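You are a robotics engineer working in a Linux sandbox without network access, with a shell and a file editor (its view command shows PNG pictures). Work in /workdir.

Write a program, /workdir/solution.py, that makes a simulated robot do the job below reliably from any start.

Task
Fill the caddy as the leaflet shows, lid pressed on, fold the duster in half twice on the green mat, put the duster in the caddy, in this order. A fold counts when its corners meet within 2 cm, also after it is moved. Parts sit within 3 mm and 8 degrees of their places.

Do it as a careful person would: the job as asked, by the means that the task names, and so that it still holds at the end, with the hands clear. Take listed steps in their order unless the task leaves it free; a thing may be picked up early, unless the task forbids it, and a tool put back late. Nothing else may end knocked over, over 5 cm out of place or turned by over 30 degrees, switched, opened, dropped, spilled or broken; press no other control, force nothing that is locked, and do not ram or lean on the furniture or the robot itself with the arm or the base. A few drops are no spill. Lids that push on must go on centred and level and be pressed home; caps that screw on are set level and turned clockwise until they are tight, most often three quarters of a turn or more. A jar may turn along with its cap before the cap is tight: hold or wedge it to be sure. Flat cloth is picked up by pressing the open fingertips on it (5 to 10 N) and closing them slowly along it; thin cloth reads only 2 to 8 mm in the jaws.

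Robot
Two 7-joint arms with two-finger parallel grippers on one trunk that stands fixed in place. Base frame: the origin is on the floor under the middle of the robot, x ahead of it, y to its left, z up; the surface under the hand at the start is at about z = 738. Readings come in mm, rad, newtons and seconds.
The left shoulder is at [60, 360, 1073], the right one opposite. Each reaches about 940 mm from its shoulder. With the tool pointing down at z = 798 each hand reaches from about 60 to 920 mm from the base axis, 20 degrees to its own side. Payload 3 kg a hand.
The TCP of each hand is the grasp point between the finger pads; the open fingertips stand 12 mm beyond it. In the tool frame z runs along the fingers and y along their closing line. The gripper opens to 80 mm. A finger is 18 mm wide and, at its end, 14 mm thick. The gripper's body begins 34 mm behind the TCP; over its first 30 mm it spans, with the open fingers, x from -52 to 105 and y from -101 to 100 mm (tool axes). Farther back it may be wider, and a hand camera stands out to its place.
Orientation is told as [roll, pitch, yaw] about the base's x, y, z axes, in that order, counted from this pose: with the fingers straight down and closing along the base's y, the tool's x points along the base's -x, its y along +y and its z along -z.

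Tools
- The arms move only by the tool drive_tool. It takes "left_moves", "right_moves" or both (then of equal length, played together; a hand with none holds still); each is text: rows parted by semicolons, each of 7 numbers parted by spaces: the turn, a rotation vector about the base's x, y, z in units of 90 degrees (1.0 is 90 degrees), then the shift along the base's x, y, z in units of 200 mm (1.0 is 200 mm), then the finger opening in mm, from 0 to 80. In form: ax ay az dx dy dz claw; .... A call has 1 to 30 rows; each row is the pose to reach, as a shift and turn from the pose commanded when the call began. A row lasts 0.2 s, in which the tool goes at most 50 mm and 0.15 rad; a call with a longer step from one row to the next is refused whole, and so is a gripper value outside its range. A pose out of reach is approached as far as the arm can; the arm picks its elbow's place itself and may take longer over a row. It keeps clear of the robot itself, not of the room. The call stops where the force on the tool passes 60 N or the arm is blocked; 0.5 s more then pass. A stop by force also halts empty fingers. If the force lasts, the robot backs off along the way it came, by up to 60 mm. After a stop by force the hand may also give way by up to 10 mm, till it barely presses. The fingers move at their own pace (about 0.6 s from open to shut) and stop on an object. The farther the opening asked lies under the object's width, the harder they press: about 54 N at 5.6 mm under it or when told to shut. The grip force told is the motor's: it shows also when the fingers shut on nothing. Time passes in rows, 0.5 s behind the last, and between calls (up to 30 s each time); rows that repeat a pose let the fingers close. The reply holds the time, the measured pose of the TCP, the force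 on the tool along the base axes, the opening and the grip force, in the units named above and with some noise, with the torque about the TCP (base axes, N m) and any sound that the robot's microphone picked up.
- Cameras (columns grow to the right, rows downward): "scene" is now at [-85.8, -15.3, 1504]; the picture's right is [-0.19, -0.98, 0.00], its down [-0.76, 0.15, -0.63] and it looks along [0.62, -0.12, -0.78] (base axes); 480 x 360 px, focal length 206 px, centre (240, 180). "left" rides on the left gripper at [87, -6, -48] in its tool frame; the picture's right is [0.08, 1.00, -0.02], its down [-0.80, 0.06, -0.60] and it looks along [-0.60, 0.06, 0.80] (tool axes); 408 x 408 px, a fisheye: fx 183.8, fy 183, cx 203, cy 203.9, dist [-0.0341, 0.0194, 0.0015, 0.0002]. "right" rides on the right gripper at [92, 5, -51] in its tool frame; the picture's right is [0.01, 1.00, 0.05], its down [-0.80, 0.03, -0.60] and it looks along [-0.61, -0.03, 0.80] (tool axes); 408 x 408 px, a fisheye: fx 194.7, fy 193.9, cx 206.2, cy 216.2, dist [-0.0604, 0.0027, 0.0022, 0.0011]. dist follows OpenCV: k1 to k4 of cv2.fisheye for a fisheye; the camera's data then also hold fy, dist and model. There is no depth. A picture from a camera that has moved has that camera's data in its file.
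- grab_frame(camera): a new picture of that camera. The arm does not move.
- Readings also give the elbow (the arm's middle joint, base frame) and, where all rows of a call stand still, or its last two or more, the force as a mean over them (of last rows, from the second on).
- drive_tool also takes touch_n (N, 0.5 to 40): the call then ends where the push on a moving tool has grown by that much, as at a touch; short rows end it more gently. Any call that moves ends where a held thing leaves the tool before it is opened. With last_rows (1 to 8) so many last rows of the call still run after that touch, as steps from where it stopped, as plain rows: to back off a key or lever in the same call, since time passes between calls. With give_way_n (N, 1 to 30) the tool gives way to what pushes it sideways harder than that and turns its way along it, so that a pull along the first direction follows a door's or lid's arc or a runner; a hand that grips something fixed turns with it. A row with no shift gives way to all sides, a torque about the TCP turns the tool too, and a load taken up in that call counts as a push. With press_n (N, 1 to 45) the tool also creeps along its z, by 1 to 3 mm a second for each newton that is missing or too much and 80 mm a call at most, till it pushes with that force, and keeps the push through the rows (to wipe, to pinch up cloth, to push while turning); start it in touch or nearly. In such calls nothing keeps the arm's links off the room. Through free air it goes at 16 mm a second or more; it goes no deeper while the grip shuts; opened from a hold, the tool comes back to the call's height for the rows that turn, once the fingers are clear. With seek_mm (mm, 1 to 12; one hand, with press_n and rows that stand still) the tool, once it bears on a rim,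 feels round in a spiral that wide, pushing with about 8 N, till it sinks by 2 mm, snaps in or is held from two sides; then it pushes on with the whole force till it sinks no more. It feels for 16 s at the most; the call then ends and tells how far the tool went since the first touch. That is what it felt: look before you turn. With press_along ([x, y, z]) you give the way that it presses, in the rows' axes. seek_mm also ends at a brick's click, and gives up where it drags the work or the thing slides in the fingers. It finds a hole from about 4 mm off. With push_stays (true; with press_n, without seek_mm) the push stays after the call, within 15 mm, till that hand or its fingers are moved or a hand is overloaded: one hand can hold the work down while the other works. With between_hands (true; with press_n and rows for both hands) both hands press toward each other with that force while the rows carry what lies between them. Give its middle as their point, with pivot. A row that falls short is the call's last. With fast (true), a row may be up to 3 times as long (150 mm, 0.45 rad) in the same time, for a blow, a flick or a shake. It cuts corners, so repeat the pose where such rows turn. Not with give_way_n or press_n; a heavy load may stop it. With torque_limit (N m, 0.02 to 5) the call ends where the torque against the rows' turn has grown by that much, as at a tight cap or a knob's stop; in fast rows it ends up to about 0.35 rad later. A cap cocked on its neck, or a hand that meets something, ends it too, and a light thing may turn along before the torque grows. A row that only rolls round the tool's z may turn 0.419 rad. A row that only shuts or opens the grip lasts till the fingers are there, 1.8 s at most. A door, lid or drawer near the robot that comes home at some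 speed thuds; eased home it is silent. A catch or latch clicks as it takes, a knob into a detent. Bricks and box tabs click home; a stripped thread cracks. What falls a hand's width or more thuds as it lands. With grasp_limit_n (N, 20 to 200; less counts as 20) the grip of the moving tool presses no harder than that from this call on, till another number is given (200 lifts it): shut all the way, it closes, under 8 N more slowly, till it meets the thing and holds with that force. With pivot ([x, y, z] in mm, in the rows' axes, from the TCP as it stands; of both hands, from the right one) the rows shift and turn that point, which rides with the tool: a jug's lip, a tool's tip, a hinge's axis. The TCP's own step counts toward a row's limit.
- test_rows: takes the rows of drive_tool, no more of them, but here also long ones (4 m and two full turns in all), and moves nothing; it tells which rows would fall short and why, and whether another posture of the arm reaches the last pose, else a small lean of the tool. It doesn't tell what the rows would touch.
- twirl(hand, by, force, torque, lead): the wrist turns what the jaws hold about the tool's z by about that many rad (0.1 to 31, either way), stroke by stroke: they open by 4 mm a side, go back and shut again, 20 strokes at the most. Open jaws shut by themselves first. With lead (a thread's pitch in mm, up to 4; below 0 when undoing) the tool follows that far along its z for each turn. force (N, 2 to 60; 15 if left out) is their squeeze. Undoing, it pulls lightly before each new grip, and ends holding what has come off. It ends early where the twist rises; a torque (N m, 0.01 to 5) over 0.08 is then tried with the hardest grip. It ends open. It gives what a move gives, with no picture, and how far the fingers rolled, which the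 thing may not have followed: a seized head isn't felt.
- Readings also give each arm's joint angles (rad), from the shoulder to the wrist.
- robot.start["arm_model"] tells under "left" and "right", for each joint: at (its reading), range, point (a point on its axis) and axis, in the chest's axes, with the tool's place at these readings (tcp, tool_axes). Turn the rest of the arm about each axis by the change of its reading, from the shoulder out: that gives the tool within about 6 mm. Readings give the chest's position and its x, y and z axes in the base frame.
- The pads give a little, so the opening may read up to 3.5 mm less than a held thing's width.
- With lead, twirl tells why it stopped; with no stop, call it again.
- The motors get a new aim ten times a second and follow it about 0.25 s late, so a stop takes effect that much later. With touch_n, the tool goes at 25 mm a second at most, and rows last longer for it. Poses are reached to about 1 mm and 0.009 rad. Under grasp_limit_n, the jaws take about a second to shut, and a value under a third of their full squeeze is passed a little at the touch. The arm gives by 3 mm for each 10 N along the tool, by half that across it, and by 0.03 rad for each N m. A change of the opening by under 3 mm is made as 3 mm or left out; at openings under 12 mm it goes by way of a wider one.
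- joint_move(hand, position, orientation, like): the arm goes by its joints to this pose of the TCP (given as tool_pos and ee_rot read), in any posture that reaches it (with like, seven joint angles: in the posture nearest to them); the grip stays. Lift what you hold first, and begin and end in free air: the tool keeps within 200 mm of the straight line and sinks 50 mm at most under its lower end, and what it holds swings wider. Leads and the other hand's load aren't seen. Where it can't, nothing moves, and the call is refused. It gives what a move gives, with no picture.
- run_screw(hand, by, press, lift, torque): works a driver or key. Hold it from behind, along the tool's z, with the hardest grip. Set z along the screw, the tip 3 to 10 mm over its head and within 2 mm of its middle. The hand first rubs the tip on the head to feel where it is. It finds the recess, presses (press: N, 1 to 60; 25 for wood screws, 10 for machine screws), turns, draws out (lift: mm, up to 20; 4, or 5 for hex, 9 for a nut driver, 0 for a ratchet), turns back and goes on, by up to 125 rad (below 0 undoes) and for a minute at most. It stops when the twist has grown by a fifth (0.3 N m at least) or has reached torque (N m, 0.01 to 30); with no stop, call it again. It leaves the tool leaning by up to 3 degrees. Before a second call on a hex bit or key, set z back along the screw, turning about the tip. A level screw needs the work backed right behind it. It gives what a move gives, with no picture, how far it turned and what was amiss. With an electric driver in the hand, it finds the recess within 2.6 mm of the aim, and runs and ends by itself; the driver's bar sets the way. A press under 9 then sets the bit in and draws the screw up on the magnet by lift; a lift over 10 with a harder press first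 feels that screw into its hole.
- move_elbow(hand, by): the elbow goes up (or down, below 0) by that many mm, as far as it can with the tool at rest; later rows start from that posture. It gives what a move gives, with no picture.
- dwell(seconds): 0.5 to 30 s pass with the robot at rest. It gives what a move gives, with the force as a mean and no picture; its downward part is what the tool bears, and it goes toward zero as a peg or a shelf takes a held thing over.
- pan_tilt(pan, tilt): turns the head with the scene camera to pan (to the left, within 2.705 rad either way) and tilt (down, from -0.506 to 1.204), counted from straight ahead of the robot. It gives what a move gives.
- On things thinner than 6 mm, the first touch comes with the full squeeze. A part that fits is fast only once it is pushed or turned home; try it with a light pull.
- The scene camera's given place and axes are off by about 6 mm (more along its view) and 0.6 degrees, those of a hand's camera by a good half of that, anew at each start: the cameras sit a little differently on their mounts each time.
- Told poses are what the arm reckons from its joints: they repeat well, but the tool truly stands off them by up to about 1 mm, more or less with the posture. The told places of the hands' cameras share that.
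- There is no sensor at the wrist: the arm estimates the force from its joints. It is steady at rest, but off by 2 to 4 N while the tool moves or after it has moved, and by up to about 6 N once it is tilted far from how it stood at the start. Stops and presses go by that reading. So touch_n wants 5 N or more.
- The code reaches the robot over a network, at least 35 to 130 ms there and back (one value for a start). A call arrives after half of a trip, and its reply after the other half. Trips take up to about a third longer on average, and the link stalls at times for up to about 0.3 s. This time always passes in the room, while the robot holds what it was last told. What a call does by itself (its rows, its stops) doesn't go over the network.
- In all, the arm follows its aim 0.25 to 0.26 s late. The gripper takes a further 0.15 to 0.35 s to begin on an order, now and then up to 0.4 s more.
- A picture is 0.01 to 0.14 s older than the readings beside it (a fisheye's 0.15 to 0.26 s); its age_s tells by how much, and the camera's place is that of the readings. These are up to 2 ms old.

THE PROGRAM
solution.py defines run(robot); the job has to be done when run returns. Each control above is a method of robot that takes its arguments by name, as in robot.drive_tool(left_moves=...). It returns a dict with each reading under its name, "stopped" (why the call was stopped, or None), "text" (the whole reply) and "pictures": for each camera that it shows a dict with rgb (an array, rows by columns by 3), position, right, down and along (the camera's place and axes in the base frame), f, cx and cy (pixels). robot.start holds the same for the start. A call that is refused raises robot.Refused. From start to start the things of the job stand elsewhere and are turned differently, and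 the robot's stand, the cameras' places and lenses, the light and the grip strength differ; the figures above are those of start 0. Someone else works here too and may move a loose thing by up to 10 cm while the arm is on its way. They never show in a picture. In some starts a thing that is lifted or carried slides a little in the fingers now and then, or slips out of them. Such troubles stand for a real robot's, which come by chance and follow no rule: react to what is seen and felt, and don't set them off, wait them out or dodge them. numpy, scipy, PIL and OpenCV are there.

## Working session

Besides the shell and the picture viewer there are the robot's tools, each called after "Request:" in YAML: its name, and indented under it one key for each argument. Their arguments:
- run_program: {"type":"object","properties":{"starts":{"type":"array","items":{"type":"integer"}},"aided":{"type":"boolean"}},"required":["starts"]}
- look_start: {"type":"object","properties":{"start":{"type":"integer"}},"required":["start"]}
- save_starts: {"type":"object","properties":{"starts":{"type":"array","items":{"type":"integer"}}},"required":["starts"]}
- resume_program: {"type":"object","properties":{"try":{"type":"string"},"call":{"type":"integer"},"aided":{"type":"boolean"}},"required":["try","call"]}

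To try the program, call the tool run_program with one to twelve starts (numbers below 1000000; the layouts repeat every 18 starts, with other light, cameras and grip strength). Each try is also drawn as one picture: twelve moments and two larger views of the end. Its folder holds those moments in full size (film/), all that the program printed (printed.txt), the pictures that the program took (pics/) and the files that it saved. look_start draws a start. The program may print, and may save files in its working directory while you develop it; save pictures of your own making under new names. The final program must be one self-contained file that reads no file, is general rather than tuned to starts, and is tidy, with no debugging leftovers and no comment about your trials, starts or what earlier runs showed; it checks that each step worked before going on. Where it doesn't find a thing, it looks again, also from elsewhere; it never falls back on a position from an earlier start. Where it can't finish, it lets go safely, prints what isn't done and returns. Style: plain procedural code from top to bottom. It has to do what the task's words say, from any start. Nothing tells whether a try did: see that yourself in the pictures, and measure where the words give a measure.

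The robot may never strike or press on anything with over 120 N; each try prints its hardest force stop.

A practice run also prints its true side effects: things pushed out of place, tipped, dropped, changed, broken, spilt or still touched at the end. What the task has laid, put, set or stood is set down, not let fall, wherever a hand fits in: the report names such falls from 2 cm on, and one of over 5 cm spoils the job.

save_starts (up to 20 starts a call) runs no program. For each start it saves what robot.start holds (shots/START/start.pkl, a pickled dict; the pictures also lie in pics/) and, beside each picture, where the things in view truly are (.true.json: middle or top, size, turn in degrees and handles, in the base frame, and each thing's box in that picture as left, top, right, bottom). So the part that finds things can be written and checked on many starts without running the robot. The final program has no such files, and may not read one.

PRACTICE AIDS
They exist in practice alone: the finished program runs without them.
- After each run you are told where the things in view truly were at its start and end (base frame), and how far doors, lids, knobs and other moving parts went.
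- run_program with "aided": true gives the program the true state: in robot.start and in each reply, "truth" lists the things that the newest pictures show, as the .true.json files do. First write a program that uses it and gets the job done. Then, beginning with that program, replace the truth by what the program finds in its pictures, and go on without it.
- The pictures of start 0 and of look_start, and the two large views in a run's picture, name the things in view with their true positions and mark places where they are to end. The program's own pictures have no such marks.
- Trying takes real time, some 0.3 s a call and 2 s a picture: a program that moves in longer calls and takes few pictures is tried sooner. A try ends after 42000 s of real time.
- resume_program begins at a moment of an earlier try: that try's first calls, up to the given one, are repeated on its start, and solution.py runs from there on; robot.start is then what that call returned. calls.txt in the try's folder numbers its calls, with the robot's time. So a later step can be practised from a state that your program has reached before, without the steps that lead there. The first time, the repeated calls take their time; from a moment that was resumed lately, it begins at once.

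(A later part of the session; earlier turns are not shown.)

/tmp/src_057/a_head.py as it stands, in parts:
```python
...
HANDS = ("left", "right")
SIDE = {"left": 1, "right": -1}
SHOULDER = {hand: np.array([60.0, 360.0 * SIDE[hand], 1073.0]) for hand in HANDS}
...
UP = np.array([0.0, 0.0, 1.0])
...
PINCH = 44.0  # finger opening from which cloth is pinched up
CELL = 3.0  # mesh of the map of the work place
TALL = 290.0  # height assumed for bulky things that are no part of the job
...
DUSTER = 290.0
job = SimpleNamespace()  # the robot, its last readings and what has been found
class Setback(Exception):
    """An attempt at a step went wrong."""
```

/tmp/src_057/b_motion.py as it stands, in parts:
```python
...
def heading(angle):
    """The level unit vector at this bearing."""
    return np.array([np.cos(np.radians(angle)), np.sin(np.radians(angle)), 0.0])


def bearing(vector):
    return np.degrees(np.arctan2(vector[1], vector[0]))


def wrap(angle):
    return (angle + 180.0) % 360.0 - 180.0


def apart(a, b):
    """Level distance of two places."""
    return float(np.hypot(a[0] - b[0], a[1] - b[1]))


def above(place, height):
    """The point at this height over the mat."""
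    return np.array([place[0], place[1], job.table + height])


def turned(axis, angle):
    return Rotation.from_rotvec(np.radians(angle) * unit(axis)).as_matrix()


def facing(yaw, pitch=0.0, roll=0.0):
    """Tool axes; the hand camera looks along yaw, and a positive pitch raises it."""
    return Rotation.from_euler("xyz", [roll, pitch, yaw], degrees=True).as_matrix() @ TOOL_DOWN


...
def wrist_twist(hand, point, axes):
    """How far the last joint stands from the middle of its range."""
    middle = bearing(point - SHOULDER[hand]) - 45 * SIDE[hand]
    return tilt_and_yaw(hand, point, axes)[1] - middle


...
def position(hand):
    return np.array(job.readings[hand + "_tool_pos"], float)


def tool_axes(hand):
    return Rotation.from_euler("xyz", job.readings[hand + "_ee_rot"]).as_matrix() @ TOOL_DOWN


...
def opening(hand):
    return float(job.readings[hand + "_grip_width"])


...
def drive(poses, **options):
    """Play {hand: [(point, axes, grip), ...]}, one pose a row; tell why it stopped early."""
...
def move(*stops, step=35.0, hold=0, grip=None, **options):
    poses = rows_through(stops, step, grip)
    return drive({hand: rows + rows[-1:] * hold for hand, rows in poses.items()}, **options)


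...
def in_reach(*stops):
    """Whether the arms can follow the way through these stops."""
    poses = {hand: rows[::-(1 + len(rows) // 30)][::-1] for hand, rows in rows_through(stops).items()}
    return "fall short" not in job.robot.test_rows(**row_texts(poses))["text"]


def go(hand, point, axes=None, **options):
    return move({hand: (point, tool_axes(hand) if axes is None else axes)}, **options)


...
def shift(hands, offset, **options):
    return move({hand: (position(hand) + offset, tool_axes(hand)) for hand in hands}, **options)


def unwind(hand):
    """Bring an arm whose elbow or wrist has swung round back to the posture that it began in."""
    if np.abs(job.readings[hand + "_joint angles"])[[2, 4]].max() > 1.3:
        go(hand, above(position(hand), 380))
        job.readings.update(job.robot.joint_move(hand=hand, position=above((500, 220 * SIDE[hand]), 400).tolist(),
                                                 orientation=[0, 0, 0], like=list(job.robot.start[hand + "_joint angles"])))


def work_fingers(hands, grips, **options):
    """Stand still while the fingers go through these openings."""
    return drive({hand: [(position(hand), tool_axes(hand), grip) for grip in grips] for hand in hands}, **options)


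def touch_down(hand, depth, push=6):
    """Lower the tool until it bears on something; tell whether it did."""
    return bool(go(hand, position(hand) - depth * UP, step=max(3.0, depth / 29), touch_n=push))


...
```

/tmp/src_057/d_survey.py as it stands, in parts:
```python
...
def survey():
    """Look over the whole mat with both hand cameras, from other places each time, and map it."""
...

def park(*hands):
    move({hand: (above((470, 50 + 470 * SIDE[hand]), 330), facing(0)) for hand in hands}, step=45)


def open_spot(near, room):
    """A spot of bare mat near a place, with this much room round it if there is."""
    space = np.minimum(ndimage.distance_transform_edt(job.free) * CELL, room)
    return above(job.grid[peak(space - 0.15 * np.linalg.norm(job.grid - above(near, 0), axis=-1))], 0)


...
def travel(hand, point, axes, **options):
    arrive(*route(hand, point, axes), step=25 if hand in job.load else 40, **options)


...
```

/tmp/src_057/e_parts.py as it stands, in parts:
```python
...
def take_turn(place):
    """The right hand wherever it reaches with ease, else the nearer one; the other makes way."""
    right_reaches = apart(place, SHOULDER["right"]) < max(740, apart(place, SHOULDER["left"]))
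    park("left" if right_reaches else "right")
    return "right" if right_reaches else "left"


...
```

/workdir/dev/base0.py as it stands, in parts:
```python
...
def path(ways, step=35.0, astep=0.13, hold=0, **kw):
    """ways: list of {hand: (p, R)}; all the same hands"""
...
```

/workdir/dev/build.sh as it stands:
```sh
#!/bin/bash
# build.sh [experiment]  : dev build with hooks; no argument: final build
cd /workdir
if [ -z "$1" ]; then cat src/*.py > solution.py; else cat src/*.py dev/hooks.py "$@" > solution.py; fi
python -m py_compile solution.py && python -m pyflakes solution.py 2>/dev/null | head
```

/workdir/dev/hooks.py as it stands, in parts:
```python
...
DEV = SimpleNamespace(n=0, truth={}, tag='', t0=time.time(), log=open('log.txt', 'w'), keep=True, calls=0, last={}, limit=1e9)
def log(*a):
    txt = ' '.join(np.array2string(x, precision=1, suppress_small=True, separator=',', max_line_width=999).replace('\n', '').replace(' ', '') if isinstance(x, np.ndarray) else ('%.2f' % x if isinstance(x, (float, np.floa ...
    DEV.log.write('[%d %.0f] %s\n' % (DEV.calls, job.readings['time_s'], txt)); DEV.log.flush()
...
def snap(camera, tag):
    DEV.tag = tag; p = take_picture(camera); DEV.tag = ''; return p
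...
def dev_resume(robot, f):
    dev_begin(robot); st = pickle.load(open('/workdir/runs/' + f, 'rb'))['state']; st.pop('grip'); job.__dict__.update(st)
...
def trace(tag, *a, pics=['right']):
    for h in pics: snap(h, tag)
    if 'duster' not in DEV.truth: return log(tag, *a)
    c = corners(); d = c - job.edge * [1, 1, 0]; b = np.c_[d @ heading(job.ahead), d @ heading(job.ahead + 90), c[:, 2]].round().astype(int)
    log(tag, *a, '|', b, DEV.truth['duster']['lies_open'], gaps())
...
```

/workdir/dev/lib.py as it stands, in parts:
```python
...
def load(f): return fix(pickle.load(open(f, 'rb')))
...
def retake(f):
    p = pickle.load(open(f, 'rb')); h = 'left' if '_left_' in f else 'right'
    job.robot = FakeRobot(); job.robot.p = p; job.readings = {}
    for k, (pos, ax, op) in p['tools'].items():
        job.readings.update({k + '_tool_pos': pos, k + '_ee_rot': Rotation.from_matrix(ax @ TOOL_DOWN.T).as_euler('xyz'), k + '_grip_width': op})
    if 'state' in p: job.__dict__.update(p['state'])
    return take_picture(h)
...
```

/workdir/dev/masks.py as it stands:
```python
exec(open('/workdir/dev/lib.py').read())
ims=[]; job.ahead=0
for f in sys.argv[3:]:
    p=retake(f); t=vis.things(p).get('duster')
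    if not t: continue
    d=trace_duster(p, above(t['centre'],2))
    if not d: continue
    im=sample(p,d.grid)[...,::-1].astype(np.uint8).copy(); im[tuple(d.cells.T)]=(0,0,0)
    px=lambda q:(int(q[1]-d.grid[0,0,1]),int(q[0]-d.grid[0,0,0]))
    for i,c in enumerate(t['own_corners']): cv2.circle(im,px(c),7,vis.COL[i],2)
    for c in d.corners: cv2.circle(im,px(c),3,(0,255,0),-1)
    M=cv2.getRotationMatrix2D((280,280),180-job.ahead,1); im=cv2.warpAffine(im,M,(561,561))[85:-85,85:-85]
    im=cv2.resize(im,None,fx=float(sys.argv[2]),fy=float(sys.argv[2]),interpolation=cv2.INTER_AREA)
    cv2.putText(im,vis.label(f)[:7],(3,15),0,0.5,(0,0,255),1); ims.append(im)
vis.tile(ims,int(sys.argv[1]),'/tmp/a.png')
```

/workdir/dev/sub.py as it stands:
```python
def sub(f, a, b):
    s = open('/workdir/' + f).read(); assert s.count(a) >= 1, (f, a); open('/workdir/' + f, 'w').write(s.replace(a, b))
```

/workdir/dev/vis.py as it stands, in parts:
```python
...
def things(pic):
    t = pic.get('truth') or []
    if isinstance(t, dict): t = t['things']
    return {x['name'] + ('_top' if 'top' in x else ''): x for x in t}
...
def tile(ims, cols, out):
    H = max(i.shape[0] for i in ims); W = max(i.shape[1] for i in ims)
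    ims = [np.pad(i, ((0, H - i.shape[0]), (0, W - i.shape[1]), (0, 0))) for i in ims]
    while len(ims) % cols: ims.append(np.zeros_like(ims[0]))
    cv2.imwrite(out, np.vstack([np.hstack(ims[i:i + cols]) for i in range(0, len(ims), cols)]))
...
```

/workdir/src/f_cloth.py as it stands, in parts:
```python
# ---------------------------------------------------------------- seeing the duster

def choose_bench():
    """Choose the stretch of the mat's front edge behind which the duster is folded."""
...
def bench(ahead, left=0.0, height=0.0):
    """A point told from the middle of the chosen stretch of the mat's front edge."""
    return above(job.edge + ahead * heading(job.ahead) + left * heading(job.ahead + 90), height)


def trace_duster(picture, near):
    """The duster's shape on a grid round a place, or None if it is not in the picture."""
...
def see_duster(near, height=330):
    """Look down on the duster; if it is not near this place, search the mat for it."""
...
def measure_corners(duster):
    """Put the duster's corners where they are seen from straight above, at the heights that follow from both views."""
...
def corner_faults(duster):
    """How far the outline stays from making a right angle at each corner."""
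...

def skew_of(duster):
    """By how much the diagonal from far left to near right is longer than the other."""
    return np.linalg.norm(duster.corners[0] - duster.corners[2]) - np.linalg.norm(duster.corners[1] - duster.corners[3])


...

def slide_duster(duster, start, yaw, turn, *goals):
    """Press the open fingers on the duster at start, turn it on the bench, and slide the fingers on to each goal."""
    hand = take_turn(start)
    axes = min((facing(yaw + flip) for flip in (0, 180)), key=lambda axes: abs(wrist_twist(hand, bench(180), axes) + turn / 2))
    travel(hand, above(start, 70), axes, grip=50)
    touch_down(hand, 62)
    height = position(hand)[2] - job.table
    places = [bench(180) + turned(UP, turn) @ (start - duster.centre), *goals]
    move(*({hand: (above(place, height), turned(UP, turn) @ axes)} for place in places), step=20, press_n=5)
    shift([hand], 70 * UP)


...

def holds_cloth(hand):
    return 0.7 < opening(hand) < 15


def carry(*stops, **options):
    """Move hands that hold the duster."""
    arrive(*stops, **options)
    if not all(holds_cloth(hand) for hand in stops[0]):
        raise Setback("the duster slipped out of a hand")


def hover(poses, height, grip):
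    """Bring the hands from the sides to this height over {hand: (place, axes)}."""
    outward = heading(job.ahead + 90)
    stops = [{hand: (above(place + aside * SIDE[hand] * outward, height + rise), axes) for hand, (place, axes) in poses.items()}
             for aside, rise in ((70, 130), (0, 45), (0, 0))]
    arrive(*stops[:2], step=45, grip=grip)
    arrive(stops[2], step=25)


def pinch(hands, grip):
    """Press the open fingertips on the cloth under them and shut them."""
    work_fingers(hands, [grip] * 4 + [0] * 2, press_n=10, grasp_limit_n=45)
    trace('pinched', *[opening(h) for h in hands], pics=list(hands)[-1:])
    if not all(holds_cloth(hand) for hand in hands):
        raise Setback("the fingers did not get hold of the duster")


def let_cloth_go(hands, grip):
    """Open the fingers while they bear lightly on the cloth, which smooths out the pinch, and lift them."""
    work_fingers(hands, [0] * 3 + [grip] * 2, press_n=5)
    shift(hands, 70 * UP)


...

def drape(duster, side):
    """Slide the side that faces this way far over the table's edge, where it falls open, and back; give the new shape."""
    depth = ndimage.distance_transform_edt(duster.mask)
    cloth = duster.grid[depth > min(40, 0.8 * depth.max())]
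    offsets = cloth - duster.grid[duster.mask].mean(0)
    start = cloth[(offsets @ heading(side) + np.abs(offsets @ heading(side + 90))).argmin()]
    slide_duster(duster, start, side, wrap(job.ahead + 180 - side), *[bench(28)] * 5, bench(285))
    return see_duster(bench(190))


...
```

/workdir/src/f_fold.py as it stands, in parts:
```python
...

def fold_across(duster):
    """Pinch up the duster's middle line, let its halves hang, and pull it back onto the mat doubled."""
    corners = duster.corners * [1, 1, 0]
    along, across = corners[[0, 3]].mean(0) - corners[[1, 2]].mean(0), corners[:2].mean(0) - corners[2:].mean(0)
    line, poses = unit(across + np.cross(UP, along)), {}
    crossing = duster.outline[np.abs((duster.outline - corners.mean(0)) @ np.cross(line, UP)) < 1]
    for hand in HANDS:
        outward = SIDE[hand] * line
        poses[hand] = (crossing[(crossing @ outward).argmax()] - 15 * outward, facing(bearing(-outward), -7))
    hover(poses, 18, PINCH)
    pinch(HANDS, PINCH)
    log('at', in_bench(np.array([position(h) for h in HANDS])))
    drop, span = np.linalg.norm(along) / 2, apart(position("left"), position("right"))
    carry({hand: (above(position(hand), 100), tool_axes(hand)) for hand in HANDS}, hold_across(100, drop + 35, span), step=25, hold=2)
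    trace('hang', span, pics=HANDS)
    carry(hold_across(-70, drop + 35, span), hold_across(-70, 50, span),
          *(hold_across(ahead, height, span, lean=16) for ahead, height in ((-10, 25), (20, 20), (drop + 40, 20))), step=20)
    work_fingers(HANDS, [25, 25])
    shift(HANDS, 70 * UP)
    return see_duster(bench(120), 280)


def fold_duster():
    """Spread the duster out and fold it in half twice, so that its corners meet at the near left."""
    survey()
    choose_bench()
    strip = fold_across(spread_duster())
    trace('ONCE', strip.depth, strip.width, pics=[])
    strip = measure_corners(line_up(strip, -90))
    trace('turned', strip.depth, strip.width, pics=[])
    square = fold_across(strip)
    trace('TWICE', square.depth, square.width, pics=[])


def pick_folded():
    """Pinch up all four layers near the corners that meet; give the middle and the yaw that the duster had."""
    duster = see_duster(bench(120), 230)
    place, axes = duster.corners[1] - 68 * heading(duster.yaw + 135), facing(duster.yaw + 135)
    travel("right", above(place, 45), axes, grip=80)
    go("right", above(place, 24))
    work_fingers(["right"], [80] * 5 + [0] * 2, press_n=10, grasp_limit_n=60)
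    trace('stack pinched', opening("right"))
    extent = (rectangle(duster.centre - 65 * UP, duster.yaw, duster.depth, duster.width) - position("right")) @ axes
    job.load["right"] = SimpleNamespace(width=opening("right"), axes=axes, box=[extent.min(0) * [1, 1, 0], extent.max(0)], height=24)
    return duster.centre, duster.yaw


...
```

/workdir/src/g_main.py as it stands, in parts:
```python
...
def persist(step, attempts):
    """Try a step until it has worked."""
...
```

```bash
cd /workdir && grep draped runs/062_start20/log.txt | sed -n 7,20p | cut -c1-170; grep -h -B2 "row 1 steps" runs/062_start2[79]/log.txt | cut -c1-170 | head -20; python dev/masks.py 6 0.55 $(ls runs/062_start19/snap*see_duster.pkl | sed -n 7,18p) $(ls runs/062_start21/snap*see_duster.pkl | sed -n 7,18p)
```

```text
[281 479] draped 1.00 [316.,291.,12.] | [[319,137,0],[295,-144,0],[11,-133,0],[33,139,2]] 0.91 [282,273,285,285,410,386]
[291 505] draped 1.04 [313.,298.,9.] | [[23,144,0],[309,133,0],[301,-154,0],[16,-134,2]] 0.95 [286,286,287,277,407,396]
[305 534] draped 1.03 [311.,293.,10.] | [[310,-144,0],[20,-136,0],[18,141,0],[300,137,2]] 0.93 [290,282,277,281,407,391]
[315 560] draped 1.04 [312.,299.,13.] | [[312,141,0],[297,-146,0],[18,-145,0],[20,135,2]] 0.96 [288,280,279,291,410,395]
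[325 588] draped 1.03 [310.,298.,17.] | [[10,-104,0],[54,176,0],[340,139,0],[278,-137,2]] 0.93 [284,283,289,270,410,385]
[335 612] draped 1.03 [317.,293.,12.] | [[304,-144,0],[17,-130,0],[17,146,0],[300,142,2]] 0.94 [287,284,275,287,408,393]
[345 638] draped 1.03 [304.,299.,8.] | [[11,109,0],[290,136,0],[335,-141,0],[48,-172,2]] 0.94 [281,288,280,283,409,392]
[355 664] draped 1.05 [312.,303.,10.] | [[22,-142,0],[23,139,0],[313,147,0],[306,-143,2]] 0.96 [281,290,290,285,411,399]
[365 692] draped 1.01 [312.,296.,30.] | [[311,147,0],[268,-133,0],[15,-139,0],[18,139,2]] 0.91 [283,278,253,293,411,370]
[375 716] draped 0.99 [315.,296.,11.] | [[23,144,0],[310,143,0],[300,-143,0],[15,-104,2]] 0.90 [286,287,286,247,398,384]
[389 745] draped 0.98 [306.,292.,11.] | [[331,-128,2],[79,-187,0],[-3,78,0],[274,148,2]] 0.89 [259,286,278,282,393,388]
[399 771] draped 1.03 [316.,300.,12.] | [[317,135,0],[311,-138,0],[27,-144,0],[25,138,2]] 0.93 [273,282,283,292,402,397]
[409 799] draped 0.98 [304.,299.,12.] | [[8,-92,0],[81,186,0],[327,140,0],[284,-140,2]] 0.89 [288,283,250,280,394,384]
[419 823] draped 1.03 [316.,293.,11.] | [[304,-142,0],[17,-125,0],[20,149,0],[305,142,2]] 0.93 [288,286,274,284,407,393]
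[229 366] draped 0.64 [300.,242.,31.] | [[-19,-16,-5],[67,117,0],[299,9,0],[178,-136,0]] 0.59 [159,188,256,231,319,276]
[239 391] draped 0.98 [308.,292.,27.] | [[219,-169,0],[-20,-63,-38],[57,184,0],[328,87,1]] 0.91 [265,288,262,279,389,382]
[243 404] SETBACK fold_duster row 1 steps farther than a row can; nothing moved
[271 461] SETBACK fold_duster row 1 steps farther than a row can; nothing moved
[306 535] draped 0.83 [307.,287.,32.] | [[73,151,0],[358,85,0],[202,-147,0],[-20,13,-6]] 0.77 [292,274,279,167,325,384]
[310 550] SETBACK fold_duster row 1 steps farther than a row can; nothing moved
--
Refused: row 1 steps farther than a row can; nothing moved
--
[369 657] at [[171,134,14],[167,-130,14]]
[372 660] hang 263.99 | [[96,-145,30],[86,144,33],[86,142,31],[98,-147,31]] 0.12 [290,289,3,2,287,291]
[373 663] SETBACK fold_duster row 1 steps farther than a row can; nothing moved
--
[435 812] draped 0.58 [166.,311.,12.] | [[323,143,0],[317,-144,1],[296,-148,0],[292,149,1]] 0.55 [288,297,21,31,292,294]
[440 823] pinched 2.30 | [[331,137,0],[323,-141,6],[318,-134,0],[293,146,1]] 0.50 [278,281,11,39,271,289]
[441 828] SETBACK fold_duster row 1 steps farther than a row can; nothing moved
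--
[564 1132] draped 0.61 [300.,304.,39.] | [[257,94,0],[29,69,0],[314,108,0],[330,-171,19]] 0.54 [229,280,288,275,59,385]
```

View /tmp/a.png

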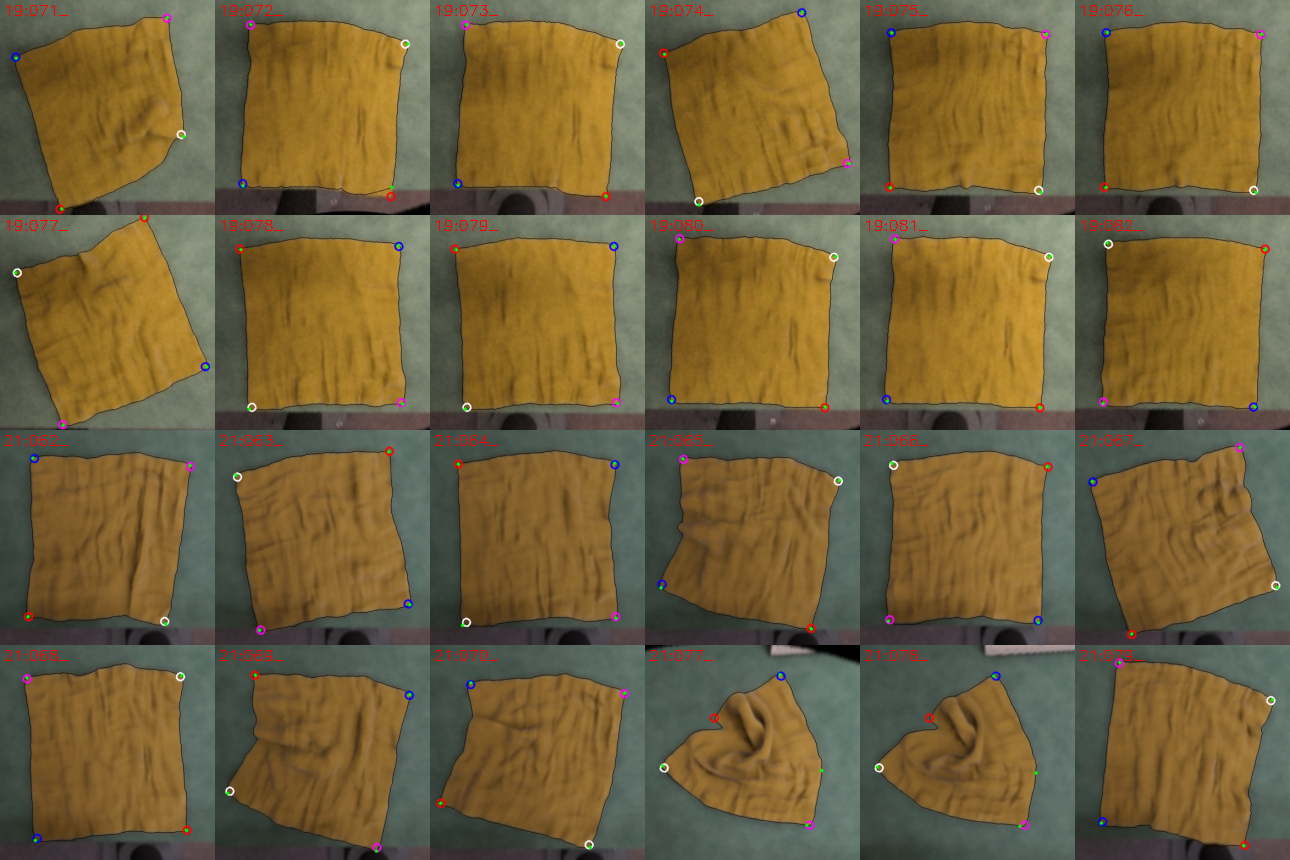

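```bash
cd /workdir && sed -n 241,245p runs/062_start27/calls.txt | cut -c1-260; echo; sed -n 372,375p runs/062_start29/calls.txt | cut -c1-260; python - <<'E'
exec(open('/workdir/dev/lib.py').read())
for s in (19,20,21,23,24,26,27,29,30,31):
    f=sorted(glob.glob(f'/workdir/runs/062_start{s}/snap*see_duster.pkl'))[2]; p=retake(f); print(s, job.edge.round(), round(job.ahead), bench(-70,0).round(), bench(285).round())
E
grep -h -A3 -e turned runs/062_start2[346]/log.txt runs/062_start30/log.txt | cut -c1-170
```

```text
241 394.3 s drive_tool
242 399.2 s drive_tool
243 404.0 s drive_tool
244 405.2 s drive_tool
245 406.0 s drive_tool

372 660.1 s grab_frame
373 663.1 s drive_tool
374 666.5 s drive_tool
375 667.9 s drive_tool
19 [339. -31. 738.] 9 [270. -42. 738.] [620.  12. 738.]
20 [370.   6. 738.] 15 [303. -12. 738.] [646.  79. 738.]
21 [455. 117. 742.] -11 [386. 131. 742.] [734.  61. 742.]
23 [362.  11. 735.] 35 [304. -29. 735.] [597. 172. 735.]
24 [436.  68. 737.] -6 [367.  75. 737.] [720.  41. 737.]
26 [326.  61. 735.] -1 [256.  62. 735.] [611.  58. 735.]
27 [437. 102. 753.] 4 [367.  97. 753.] [722. 120. 753.]
29 [333. 130. 745.] -12 [265. 145. 745.] [612.  70. 745.]
30 [333.  37. 741.] 2 [264.  34. 741.] [618.  49. 741.]
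31 [426. 115. 746.] -10 [357. 127. 746.] [707.  66. 746.]
[481 871] turned 302.63 154.79 | [[24,63,0],[31,63,1],[319,77,1],[315,77,0]] 0.49 [7,4,288,292,295,285]
[485 883] pinched 3.70 5.40 | [[43,66,0],[51,67,1],[304,79,1],[303,77,0]] 0.44 [8,2,253,260,261,252]
[485 883] at [[175,61,15],[181,-50,15]]
[489 887] hang 110.55 | [[99,67,30],[97,67,42],[108,69,38],[102,67,33]] 0.08 [12,8,12,4,12,10]
--
[333 577] turned 305.61 157.38 | [[323,77,3],[32,58,0],[30,64,2],[320,75,5]] 0.49 [291,291,7,4,293,288]
[337 588] pinched 2.20 2.10 | [[308,76,3],[53,61,0],[50,67,2],[304,76,5]] 0.43 [255,254,7,4,257,251]
[337 588] at [[177,62,15],[182,-52,15]]
[341 592] hang 113.79 | [[140,-35,0],[65,-48,0],[89,60,36],[114,58,37]] 0.13 [76,24,116,103,113,123]
--
[384 620] turned 302.00 154.00 | [[36,70,1],[319,70,4],[320,73,1],[37,67,1]] 0.52 [283,283,4,3,284,282]
[388 631] pinched 2.20 3.00 | [[56,72,1],[305,67,5],[317,62,1],[47,58,2]] 0.46 [249,270,13,17,260,259]
[388 631] at [[182,59,16],[181,-59,15]]
[392 635] hang 118.23 | [[92,65,45],[114,65,47],[105,32,14],[90,21,7]] 0.12 [22,20,48,58,47,65]
--
[379 641] turned 307.88 156.79 | [[324,77,1],[36,64,0],[34,68,2],[324,76,3]] 0.51 [288,291,5,2,291,288]
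[383 654] pinched 2.20 5.70 | [[320,68,0],[47,58,1],[53,69,1],[307,76,3]] 0.46 [273,255,12,15,267,261]
[383 654] at [[181,60,16],[186,-57,15]]
[386 657] hang 116.61 | [[103,33,7],[90,26,4],[80,67,31],[114,66,35]] 0.09 [15,34,50,45,48,56]
```

```bash
cd /workdir && python - <<'E'
import pickle,numpy as np
s=pickle.load(open('shots/0/start.pkl','rb')); m=s['arm_model']
for h in ('left','right'):
    a=m[h]; js=a['joints'] if isinstance(a,dict) and 'joints' in a else a
    for j in js: print(h,j)
print(s['left_joint angles'])
E
cat > dev/x_try.py <<'E'
def run(robot):
    dev_resume(robot, '050_start4/snap_023_right_see_duster.pkl'); DEV.keep = False
    for h in HANDS: unwind(h)
    park(*HANDS)
    for hand in HANDS:
        log(hand, np.array(job.readings[hand + '_joint angles']))
        for yaw, H in ((-90 * SIDE[hand], 50), (-90 * SIDE[hand], 200), (0, 20)):
            for x in (200, 240, 280, 320, 360):
                row = ''
                for y in range(300, -301, -50):
                    row += '.' if in_reach({hand: (above((450, y * SIDE[hand]), 200), facing(yaw))}, {hand: (above((x, y * SIDE[hand]), H), facing(yaw))}) else 'X'
                log(hand, yaw, H, x, row)
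        break
    DEV.short = 1
    for x, y in ((240, 0), (240, 100), (300, 100)): in_reach({'right': (above((450, y), 200), facing(90))}, {'right': (above((x, y), 180), facing(90))})
E
dev/build.sh dev/x_try.py
```

```text
left at
left range
left point
left axis
left slides
left tcp
left tool_axes
right at
right range
right point
right axis
right slides
right tcp
right tool_axes
[0.087, -0.056, 0.047, 2.199, 0.003, 0.998, 0.133]
```

Request:
resume_program:
  try: "039_start4"
  call: 185

```text
start 4: the program ran to its end; ended at 298 s after 201 calls; force stops 0; side effects: none; picture: runs/063_start4/film.png
truly, at the start (base frame, mm): wax tin middle [678.0, -187.0, 757.0], turned 179.0 degrees; wax brush middle [609.0, 47.0, 746.0], turned 157.0 degrees; tin lid middle [693.0, -3.0, 742.0], turned -31.0 degrees; duster middle [422.0, -33.0, 752.0], its own corners [[473.0, 18.0, 737.0], [527.0, -35.0, 750.0], [360.0, -32.0, 737.0], [348.0, 37.0, 737.0]], 25% lying open; green mat top [592.0, -269.0, 736.0], turned -104.0 degrees; caddy top [427.0, -528.0, 742.0], turned -84.0 degrees; caddy middle [389.0, -532.0, 752.0], turned -84.0 degrees; ladder rung middle [320.0, -753.0, 836.0], turned -104.0 degrees; ladder rung middle [375.0, -767.0, 836.0], turned -104.0 degrees; ladder rung middle [265.0, -740.0, 836.0], turned -104.0 degrees; waxing caddy leaflet middle [817.0, -337.0, 863.0], turned -104.0 degrees
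truly, at the end (base frame, mm): wax tin middle [273.0, -498.0, 770.0], turned -159.0 degrees; wax brush middle [283.0, -601.0, 803.0], turned -124.0 degrees; tin lid middle [273.0, -498.0, 789.0], turned 170.0 degrees; duster middle [422.0, -33.0, 752.0], its own corners [[473.0, 18.0, 737.0], [527.0, -35.0, 750.0], [360.0, -32.0, 737.0], [348.0, 37.0, 737.0]], 25% lying open; green mat top [592.0, -269.0, 736.0], turned -104.0 degrees; caddy top [427.0, -529.0, 742.0], turned -84.0 degrees; caddy middle [390.0, -533.0, 752.0], turned -84.0 degrees; ladder rung middle [375.0, -767.0, 836.0], turned -104.0 degrees; waxing caddy leaflet middle [817.0, -337.0, 863.0], turned -104.0 degrees; ladder rung middle [320.0, -753.0, 836.0], turned -104.0 degrees; ladder rung middle [265.0, -740.0, 836.0], turned -104.0 degrees
```

```bash
cd /workdir && cut -c1-250 runs/063_start4/log.txt
```

```text
[3 268] left [-1.,-0.4,0.6,2.4,0.3,1.1,-0.6]
[16 268] left -90 50 200 XXX........XX
[29 268] left -90 50 240 XX..........X
[42 268] left -90 50 280 ............X
[55 268] left -90 50 320 ............X
[68 268] left -90 50 360 ............X
[81 268] left -90 200 200 XXX........XX
[94 268] left -90 200 240 XXX........XX
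[107 268] left -90 200 280 X...........X
[120 268] left -90 200 320 ............X
[133 268] left -90 200 360 ............X
[146 268] left 0 20 200 XX.........XX
[159 268] left 0 20 240 X...........X
[172 268] left 0 20 280 ............X
[185 268] left 0 20 320 ............X
[198 268] left 0 20 360 ............X
```

```bash
cd /workdir && python - <<'E'
import pickle,numpy as np
np.set_printoptions(precision=2,suppress=True,linewidth=200)
s=pickle.load(open('shots/0/start.pkl','rb')); m=s['arm_model']
for h in ('left','right'):
    for k in ('at','range','point','axis'): print(h,k,np.array(m[h][k]).round(2).tolist())
E
```

```text
left at [0.09, -0.06, 0.05, 2.2, 0.0, 1.0, 0.13]
left range [[-2.86, 2.86], [-1.73, 1.73], [-2.86, 2.86], [0.1, 3.04], [-2.86, 2.86], [-0.58, 3.12], [-3.65, 2.08]]
left point [[60.0, 360.0, 0.0], [60.0, 360.0, 0.0], [42.3, 361.5, 315.5], [123.9, 350.5, 320.1], [488.1, 301.6, 181.4], [488.1, 301.6, 181.4], [575.4, 290.0, 74.4]]
left axis [[0.0, 0.0, -1.0], [0.09, 1.0, 0.0], [0.06, -0.0, -1.0], [0.13, 0.99, 0.0], [-0.83, 0.11, 0.54], [0.13, 0.99, -0.0], [0.0, 0.0, 1.0]]
right at [0.24, -0.17, 0.1, 2.45, 0.02, 0.86, 0.33]
right range [[-2.86, 2.86], [-1.73, 1.73], [-2.86, 2.86], [0.1, 3.04], [-2.86, 2.86], [-0.58, 3.12], [-3.65, 2.08]]
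right point [[60.0, -360.0, 0.0], [60.0, -360.0, 0.0], [7.6, -373.1, 311.3], [84.1, -345.7, 325.4], [409.8, -233.6, 136.7], [409.8, -233.6, 136.7], [493.2, -205.4, 29.7]]
right axis [[0.0, 0.0, 1.0], [-0.24, 0.97, 0.0], [-0.17, -0.04, 0.99], [-0.33, 0.94, -0.02], [0.72, 0.24, -0.65], [-0.32, 0.95, 0.0], [0.0, 0.0, -1.0]]
```

```bash
cd /workdir && cat > /tmp/t.py <<'E'
exec(open('/workdir/dev/lib.py').read())
R=[]
for f in sorted(glob.glob('runs/06[012]*/snap*see_duster.pkl')+glob.glob('runs/057*/snap*see_duster.pkl')):
    p=retake(f); t=vis.things(p).get('duster')
    if not t or t['lies_open']<0.7: continue
    d=trace_duster(p,above(t['centre'],3))
    if not d or not d.whole: continue
    c=np.array(t['own_corners']); e=max(min(apart(a,b) for b in c) for a in d.corners)
    sides=[apart(a,b) for a,b in zip(d.corners,np.roll(d.corners,1,0))]
    R.append((e,d.area/290**2,d.area/d.depth/d.width,corner_faults(d).max(),min(sides),max(sides),t['lies_open'],c[:,2].max()-job.table,f))
pickle.dump(R,open('/tmp/R.pkl','wb'))
A=np.array([r[:8] for r in R]); good=A[:,0]<11
print(len(A),good.sum())
for q in (2,10,50,90,98): print(q,np.percentile(A[good],q,axis=0))
for r in sorted(R,key=lambda r:-r[1]):
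    if r[0]>=11 and r[1]>0.88: print(np.array(r[:8]),r[8][5:26])
E
python /tmp/t.py
```

```text
185 163
2 [  2.35   0.81   0.79   8.07 179.77 284.58   0.73   0.9 ]
10 [  2.8    0.91   0.86   8.95 225.15 286.72   0.84   0.9 ]
50 [  4.98   1.     0.92  13.07 271.78 291.8    0.92   1.5 ]
90 [  7.35   1.05   0.95  21.19 283.95 296.15   0.96   3.5 ]
98 [  8.74   1.08   0.96  32.12 289.98 298.6    0.99  13.22]
[ 19.54   0.98   0.91  27.52 245.46 297.61   0.91   1.4 ] 062_start27/snap_060_
[ 23.69   0.91   0.88   7.06 259.8  294.21   0.82  20.3 ] 057_start5/snap_084_r
[ 35.45   0.91   0.94   6.46 245.9  298.71   0.83   2.1 ] 062_start29/snap_071_
[ 35.93   0.9    0.91   7.79 245.54 302.51   0.8    3.1 ] 062_start29/snap_070_
[ 22.6    0.89   0.87   7.39 256.77 290.68   0.83  20.3 ] 057_start5/snap_089_r
[ 53.53   0.88   0.8   20.97 202.74 296.17   0.8    1.9 ] 060_start4/snap_024_r
```

```bash
cd /workdir && cat > /tmp/e.py <<'E'
exec(open('/workdir/dev/sub.py').read())
def cut(f,a,b,new=''):
    s=open('/workdir/'+f).read(); i=s.index(a); j=s.index(b,i) if b else len(s); open('/workdir/'+f,'w').write(s[:i]+new+s[j:])
open('/workdir/dev/sub.py','a').write('''def cut(f, a, b, new=''):
    s = open('/workdir/' + f).read(); i = s.index(a); j = s.index(b, i) if b else len(s); open('/workdir/' + f, 'w').write(s[:i] + new + s[j:])
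''')
cut('src/b_motion.py','def unwind(','def work_fingers(')
sub('src/d_survey.py','''    for hand in HANDS:
        unwind(hand)
''','''    unwind()
''')
cut('src/d_survey.py','def park(','def open_spot(','''def resting_place(hand):
    return above((470, 50 + 470 * SIDE[hand]), 370)


def park(*hands):
    move({hand: (resting_place(hand), facing(0)) for hand in hands}, step=45)


def unwind():
    """Bring an empty arm whose elbow or wrist has swung round back to the posture that it began in."""
    for hand in HANDS:
        if np.abs(job.readings[hand + "_joint angles"])[[2, 4]].max() > 1.3:
            go(hand, above(position(hand), 370))
            job.readings.update(job.robot.joint_move(hand=hand, position=resting_place(hand).tolist(), orientation=[0, 0, 0],
                                                     like=list(job.robot.start[hand + "_joint angles"])))
            log('unwound', hand, np.array(job.readings[hand + "_joint angles"]))


''')
sub('src/e_parts.py','''    park("left" if right_reaches else "right")
''','''    unwind()
    park("left" if right_reaches else "right")
''')
F='src/f_cloth.py'
sub(F,'''    outward = heading(job.ahead + 90)
    stops =''','''    unwind()
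    outward = heading(job.ahead + 90)
    stops =''')
cut(F,'def slide_duster(','def holds_cloth(','''def slide_duster(start, yaw, turn, *goals):
    """Press the open fingers on the duster, turn them, and slide them to each goal."""
    hand = take_turn(start)
    if yaw is None:
        yaw = bearing(start - SHOULDER[hand]) - 45 * SIDE[hand] - turn / 2
    axes = min((facing(yaw + flip) for flip in (0, 180)), key=lambda axes: abs(wrist_twist(hand, start, axes) + turn / 2))
    travel(hand, above(start, 65), axes, grip=70)
    touch_down(hand, 57)
    height = position(hand)[2] - job.table
    move(*({hand: (above(goal, height), turned(UP, turn) @ axes)} for goal in goals), step=20, press_n=5)
    shift([hand], 70 * UP)


def inner_places(duster, margin):
    """The places that lie this far inside the outline, or nearly as far as any."""
    depth = ndimage.distance_transform_edt(duster.mask)
    return duster.grid[depth > min(margin, 0.8 * depth.max())]


def line_up(duster, turn):
    """Turn the duster and slide it to the middle of the bench; give its new shape."""
    cloth = inner_places(duster, 40)
    slide_duster(cloth[np.linalg.norm(cloth - cloth.mean(0), axis=1).argmin()], None, turn, bench(MIDDLE))
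    return see_duster(bench(MIDDLE))


''')
cut(F,'def pinch(','def let_cloth_go(','''def pinch(hands, grip, layers=1):
    """Press the open fingertips on the cloth under them and shut them; tell whether they hold that many layers."""
    work_fingers(hands, [grip] * 5 + [0] * 2, press_n=10, grasp_limit_n=45)
    trace('pinched', grip, *[opening(h) for h in hands], pics=hands)
    return all(holds_cloth(hand) and opening(hand) > LAYERS[layers] for hand in hands)


''')
cut(F,'def drape(',None,'''def drape(duster):
    """Slide most of the duster over the table's edge, where it falls open, and back; give its new shape."""
    cloth = inner_places(duster, 38)
    offsets = cloth - cloth.mean(0)
    start = cloth[(offsets @ heading(job.ahead) - np.abs(offsets @ heading(job.ahead + 90))).argmax()]
    slide_duster(start, job.ahead, 0, bench(150), *[bench(28)] * 5, bench(MIDDLE + 110))
    return see_duster(bench(MIDDLE))


def draw_out(duster):
    """Lift the duster by its top layer at a long side and trail it over the bench, which undoes folds; give its new shape."""
    outward = heading(duster.yaw + (180 if duster.width > duster.depth else 90))
    cloth = inner_places(duster, 20)
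    offsets = cloth - cloth.mean(0)
    place = cloth[(offsets @ outward - np.abs(offsets @ np.cross(outward, UP))).argmax()]
    hand = take_turn(place)
    axes = min((facing(bearing(outward) + flip) for flip in (0, 180)), key=lambda axes: abs(wrist_twist(hand, place, axes)))
    travel(hand, above(place, 50), axes, grip=PINCH)
    go(hand, above(place, 20))
    if pinch([hand], PINCH):
        way = ((-35, 400), (-35, 190), (40, 50), (MIDDLE + 110, 19))
        carry({hand: (above(place, 300), axes)}, *({hand: (bench(ahead, 0, height), axes)} for ahead, height in way))
    let_cloth_go([hand], PINCH)
    return see_duster(bench(MIDDLE))


def open_out(duster):
    """Let one side after the other fall open until the whole duster shows; give its shape."""
    areas = []
    for count in range(24):
        if areas and duster.area > 0.95 * DUSTER ** 2 and corner_faults(duster).max() < 24:
            return duster
        areas.append(duster.area)
        if len(areas) > 4 and duster.area < min(0.75 * DUSTER ** 2, 1.1 * areas[-5]):
            duster, areas = draw_out(duster), []
            trace('drawn out', round(duster.area / DUSTER ** 2, 2), pics=[])
        askew = duster.yaw - job.ahead if duster.area > 0.6 * DUSTER ** 2 else 0
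        duster = drape(line_up(duster, wrap((90 if count % 2 else 180) - askew)))
        trace('draped', round(duster.area / DUSTER ** 2, 2), np.array([duster.depth, duster.width, corner_faults(duster).max()]).round(), pics=[])
    raise Setback("the duster did not fall open")


def pull_diagonal(ends, length):
    """Press on the duster at a left and a right corner, and draw them apart to this length."""
    ways = {hand: SIDE[hand] * heading(bearing(ends[0] - ends[1])) for hand in HANDS}
    hover({hand: (end - 55 * ways[hand], facing(bearing(-ways[hand]))) for hand, end in zip(HANDS, ends)}, 18, 30)
    pulls = [0] * 4 + list(np.linspace(0, 4 + 0.5 * (length - apart(*ends)), 6))
    drive({hand: [(position(hand) + pull * ways[hand], tool_axes(hand), 30) for pull in pulls] for hand in HANDS}, press_n=6)
    shift(HANDS, 70 * UP)


def pull_square(duster):
    """Draw the open duster's diagonals out until its sides are taut and at right angles; give its shape."""
    for leeway in (6, 7, 8, 9, 10, 12, 14):
        if abs(duster.yaw - job.ahead) > 12 or apart(duster.centre, bench(MIDDLE)) > 40:
            duster = line_up(duster, job.ahead - duster.yaw)
        corners = measure_corners(duster).corners
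        sides = [apart(corners[index], corners[index - 1]) for index in range(4)]
        short, long = sorted((corners[[0, 2]], corners[[1, 3]]), key=lambda ends: apart(*ends))
        trace('measured', np.round(sides), round(apart(*long) - apart(*short)), pics=[])
        if apart(*long) - apart(*short) < leeway and np.ptp(sides) < leeway + 4:
            return duster
        pull_diagonal(short, np.sqrt(2) * np.mean(sorted(sides)[2:]))
        duster = see_duster(bench(MIDDLE))
    raise Setback("the duster does not lie flat")


''')
sub('src/a_head.py','CELL = 3.0','''LAYERS = {1: 0.7, 2: 3.0, 4: 4.7}  # least opening of fingers that hold so many layers of the duster
MIDDLE = 180.0  # how far behind the table's edge the middle of the duster lies while it is worked on
CELL = 3.0''')
cut(F,'def skew_of(','# ------')
F='src/f_fold.py'
sub(F,'def fold_across(duster):','def fold_across(duster, layers, grip):')
sub(F,'''    hover(poses, 18, PINCH)
    pinch(HANDS, PINCH)
''','''    hover(poses, 18, grip)
    if not pinch(HANDS, grip, layers):
        let_cloth_go(HANDS, grip)
        return see_duster(bench(MIDDLE))
''')
cut(F,'def fold_duster(','def pick_folded(','''def folds_of(duster):
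    """How often the duster looks neatly folded in half."""
    short, long = sorted((duster.depth, duster.width))
    if duster.area < 0.85 * short * long or abs(short - DUSTER / 2 - 10) > 18:
        return 0
    return 2 if long < DUSTER / 2 + 28 else int(abs(long - DUSTER - 10) < 25)


def fold_duster():
    """Spread the duster out and fold it in half twice, so that its corners meet at the near left."""
    survey()
    choose_bench()
    duster = open_out(see_duster(bench(MIDDLE)))
    for grip in (PINCH, 54, 64):
        duster = fold_across(pull_square(duster), 1, grip)
        if duster.area < 0.75 * DUSTER ** 2:
            break
    trace('ONCE', duster.depth, duster.width, duster.area / duster.depth / duster.width, pics=[])
    if folds_of(duster) != 1:
        raise Setback("the first fold went wrong")
    duster = line_up(duster, job.ahead - 90 - duster.yaw)
    for grip in (64, 72, 80):
        trace('turned', duster.depth, duster.width, pics=[])
        duster = fold_across(measure_corners(duster), 2, grip)
        if folds_of(duster) != 1:
            break
    trace('TWICE', duster.depth, duster.width, duster.area / duster.depth / duster.width, pics=[])
    if folds_of(duster) != 2:
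        raise Setback("the second fold went wrong")


''')
E
python /tmp/e.py && cat > dev/x_cloth.py <<'E'
import glob
def run(robot):
    s = os.getcwd().split('start')[-1]
    try:
        dev_resume(robot, sorted(glob.glob(f'/workdir/runs/*_start{s}/snap*filled.pkl'))[-1][14:]); DEV.limit = job.readings['time_s'] + 800
        persist(fold_duster, 2); persist(stow_duster, 1)
    except Exception as e:
        log('CRASH', traceback.format_exc()[-400:])
    snap('right', 'end')
E
dev/build.sh dev/x_cloth.py; ls runs/062_start28/pics | sed -n 40,75p | tr '\n' ' '
```

```text
055_left.png 056_right.json 056_right.png 059_left.json 059_left.png 060_right.json 060_right.png 062_left.json 062_left.png 063_right.json 063_right.png 069_left.json 069_left.png 074_right.json 074_right.png 081_right.json 081_right.png 090_left.json 090_left.png 091_right.json 091_right.png 093_left.json 093_left.png 094_right.json 094_right.png 096_left.json 096_left.png 097_right.json 097_right.png 104_left.json 104_left.png 119_right.json 119_right.png 127_right.json 127_right.png 138_right.json 
```

Request:
resume_program:
  try: "062_start21"
  call: 184
  aided: true

```text
start 21: the program ran to its end; ended at 655 s after 192 calls; force stops 0; side effects: none; picture: runs/064_start21/film.png
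truly, at the start (base frame, mm): wax tin middle [849.0, 59.0, 763.0], turned 62.0 degrees; wax brush middle [763.0, 132.0, 752.0], turned 160.0 degrees; tin lid middle [697.0, -115.0, 748.0], turned 44.0 degrees; duster middle [610.0, 118.0, 758.0], its own corners [[712.0, 151.0, 743.0], [697.0, 80.0, 765.0], [496.0, 85.0, 743.0], [575.0, 209.0, 743.0]], 26% lying open; green mat top [758.0, -185.0, 742.0], turned -101.0 degrees; caddy top [640.0, -460.0, 748.0], turned -103.0 degrees; caddy middle [603.0, -451.0, 758.0], turned -103.0 degrees
truly, at the end (base frame, mm): wax tin middle [502.0, -378.0, 776.0], turned 68.0 degrees; wax brush middle [476.0, -482.0, 810.0], turned 13.0 degrees; tin lid middle [502.0, -378.0, 796.0], turned 45.0 degrees; duster middle [651.0, -450.0, 757.0], its own corners [[614.0, -386.0, 749.0], [603.0, -381.0, 749.0], [596.0, -367.0, 749.0], [604.0, -368.0, 754.0]], 21% lying open; green mat top [758.0, -185.0, 742.0], turned -101.0 degrees; caddy top [641.0, -460.0, 748.0], turned -103.0 degrees; caddy middle [603.0, -451.0, 758.0], turned -103.0 degrees; waxing caddy leaflet middle [939.0, -279.0, 884.0], turned -98.0 degrees; ladder rung middle [561.0, -687.0, 847.0], turned -72.0 degrees; ladder rung middle [504.0, -706.0, 847.0], turned -72.0 degrees; ladder rung middle [448.0, -668.0, 839.0], turned -101.0 degrees; rung stand middle [504.0, -706.0, 757.0], turned 18.0 degrees
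```

```bash
cd /workdir && cut -c1-170 runs/064_start21/log.txt | head -50; cat > dev/pics.py <<'E'
import sys,glob,cv2
sys.path.insert(0,'/workdir/dev'); import vis
ims=[]
for a in sys.argv[3:]:
    r,ns=a.split(':')
    for n in ns.split(','):
        for f in glob.glob(f'/workdir/runs/{r}/pics/{int(n):03d}_*.png'):
            im=cv2.resize(cv2.imread(f)[::-1,::-1],None,fx=float(sys.argv[2]),fy=float(sys.argv[2]),interpolation=cv2.INTER_AREA); cv2.putText(im,r[9:]+':'+n,(3,15),0,0.5,(0,0,255),1); ims.append(im)
vis.tile(ims,int(sys.argv[1]),'/tmp/a.png')
E
ls runs/062_start28/pics/*.png | sed -n 38,46p | xargs -n1 basename | tr '\n' ' '; ls runs/062_start25/pics/*.png | sed -n 26,50p | xargs -n1 basename | tr '\n' ' '
```

```text
[2 270] unwound right [-2.1,0.8,2.2,2.4,-0.7,1.4,0.4]
[15 287] unwound right [-2.1,0.8,2.2,2.4,-0.7,1.4,0.4]
[21 299] unwound right [-2.2,0.7,2.3,2.4,-0.6,1.3,0.3]
[39 344] draped 0.48 [295.,178.,15.] | [[88,-98,1],[65,15,1],[347,38,1],[308,-90,1]] 0.46 [116,134,283,220,292,265]
[57 396] draped 0.84 [298.,298.,18.] | [[269,-145,1],[2,-22,1],[192,198,1],[368,24,1]] 0.78 [294,247,291,195,351,369]
[76 461] draped 1.00 [310.,289.,10.] | [[4,113,1],[284,152,1],[337,-124,1],[49,-159,1]] 0.93 [282,290,281,275,408,390]
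[88 473] measured [278.,283.,271.,289.] 20 | [[4,113,1],[284,152,1],[337,-124,1],[49,-159,1]] 0.93 [282,290,281,275,408,390]
[108 507] measured [286.,290.,285.,289.] 4 | [[7,118,1],[295,157,1],[332,-128,1],[44,-168,1]] 0.97 [291,290,288,289,407,411]
[113 520] pinched 44.00 7.00 2.50 | [[26,127,1],[278,158,1],[316,-135,1],[66,-167,1]] 0.87 [254,252,296,297,391,388]
[113 520] at [[153,122,15],[187,-133,15]]
[117 524] hang 257.16 | [[84,151,35],[95,146,33],[98,-147,34],[91,-142,37]] 0.10 [12,9,293,293,298,288]
[125 542] ONCE 157.25 306.28 0.90 | [[50,150,2],[51,144,1],[50,-150,1],[53,-146,3]] 0.49 [6,5,294,296,300,290]
[134 564] turned 297.47 155.97 | [[317,79,2],[312,78,1],[27,56,1],[31,54,3]] 0.49 [5,5,286,287,291,282]
[151 585] pinched 64 4.80 5.00 | [[293,77,2],[289,76,1],[60,64,1],[64,62,3]] 0.39 [4,5,230,229,233,225]
[151 585] at [[175,60,16],[184,-49,15]]
[155 590] hang 109.03 | [[106,66,46],[102,62,46],[99,62,43],[90,62,51]] 0.06 [6,12,4,18,9,13]
[163 608] TWICE 151.10 153.44 0.95 | [[64,65,1],[65,63,2],[63,65,4],[65,60,8]] 0.25 [3,6,4,9,3,6]
[171 622] stack pinched 4.20 | [[67,76,1],[72,72,6],[71,70,21],[99,65,19]] 0.16 [8,29,15,39,21,31]
[173 623] lifted 4.00 | [[93,34,48],[91,30,55],[80,38,103],[116,38,101]] 0.12 [9,36,50,58,57,53]
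[176 630] over 4.00 | [[244,-464,68],[240,-466,78],[225,-456,130],[261,-458,128]] 0.12 [11,36,55,63,65,55]
[180 636] STOWED | [[257,-461,7],[246,-458,7],[241,-446,7],[255,-445,16]] 0.20 [11,16,13,18,22,18]
[191 655] patted | [[255,-462,7],[243,-459,7],[233,-446,7],[241,-446,12]] 0.21 [12,9,16,21,26,14]
138_right.png 141_right.png 144_right.png 148_left.png 149_right.png 151_left.png 152_right.png 154_left.png 155_right.png 070_right.png 086_left.png 087_right.png 090_left.png 091_right.png 093_left.png 094_right.png 100_right.png 110_left.png 111_right.png 113_left.png 114_right.png 116_left.png 117_right.png 123_right.png 128_right.png 132_right.png 143_left.png 144_right.png 146_left.png 147_right.png 150_left.png 151_right.png 156_right.png 161_right.png 
```

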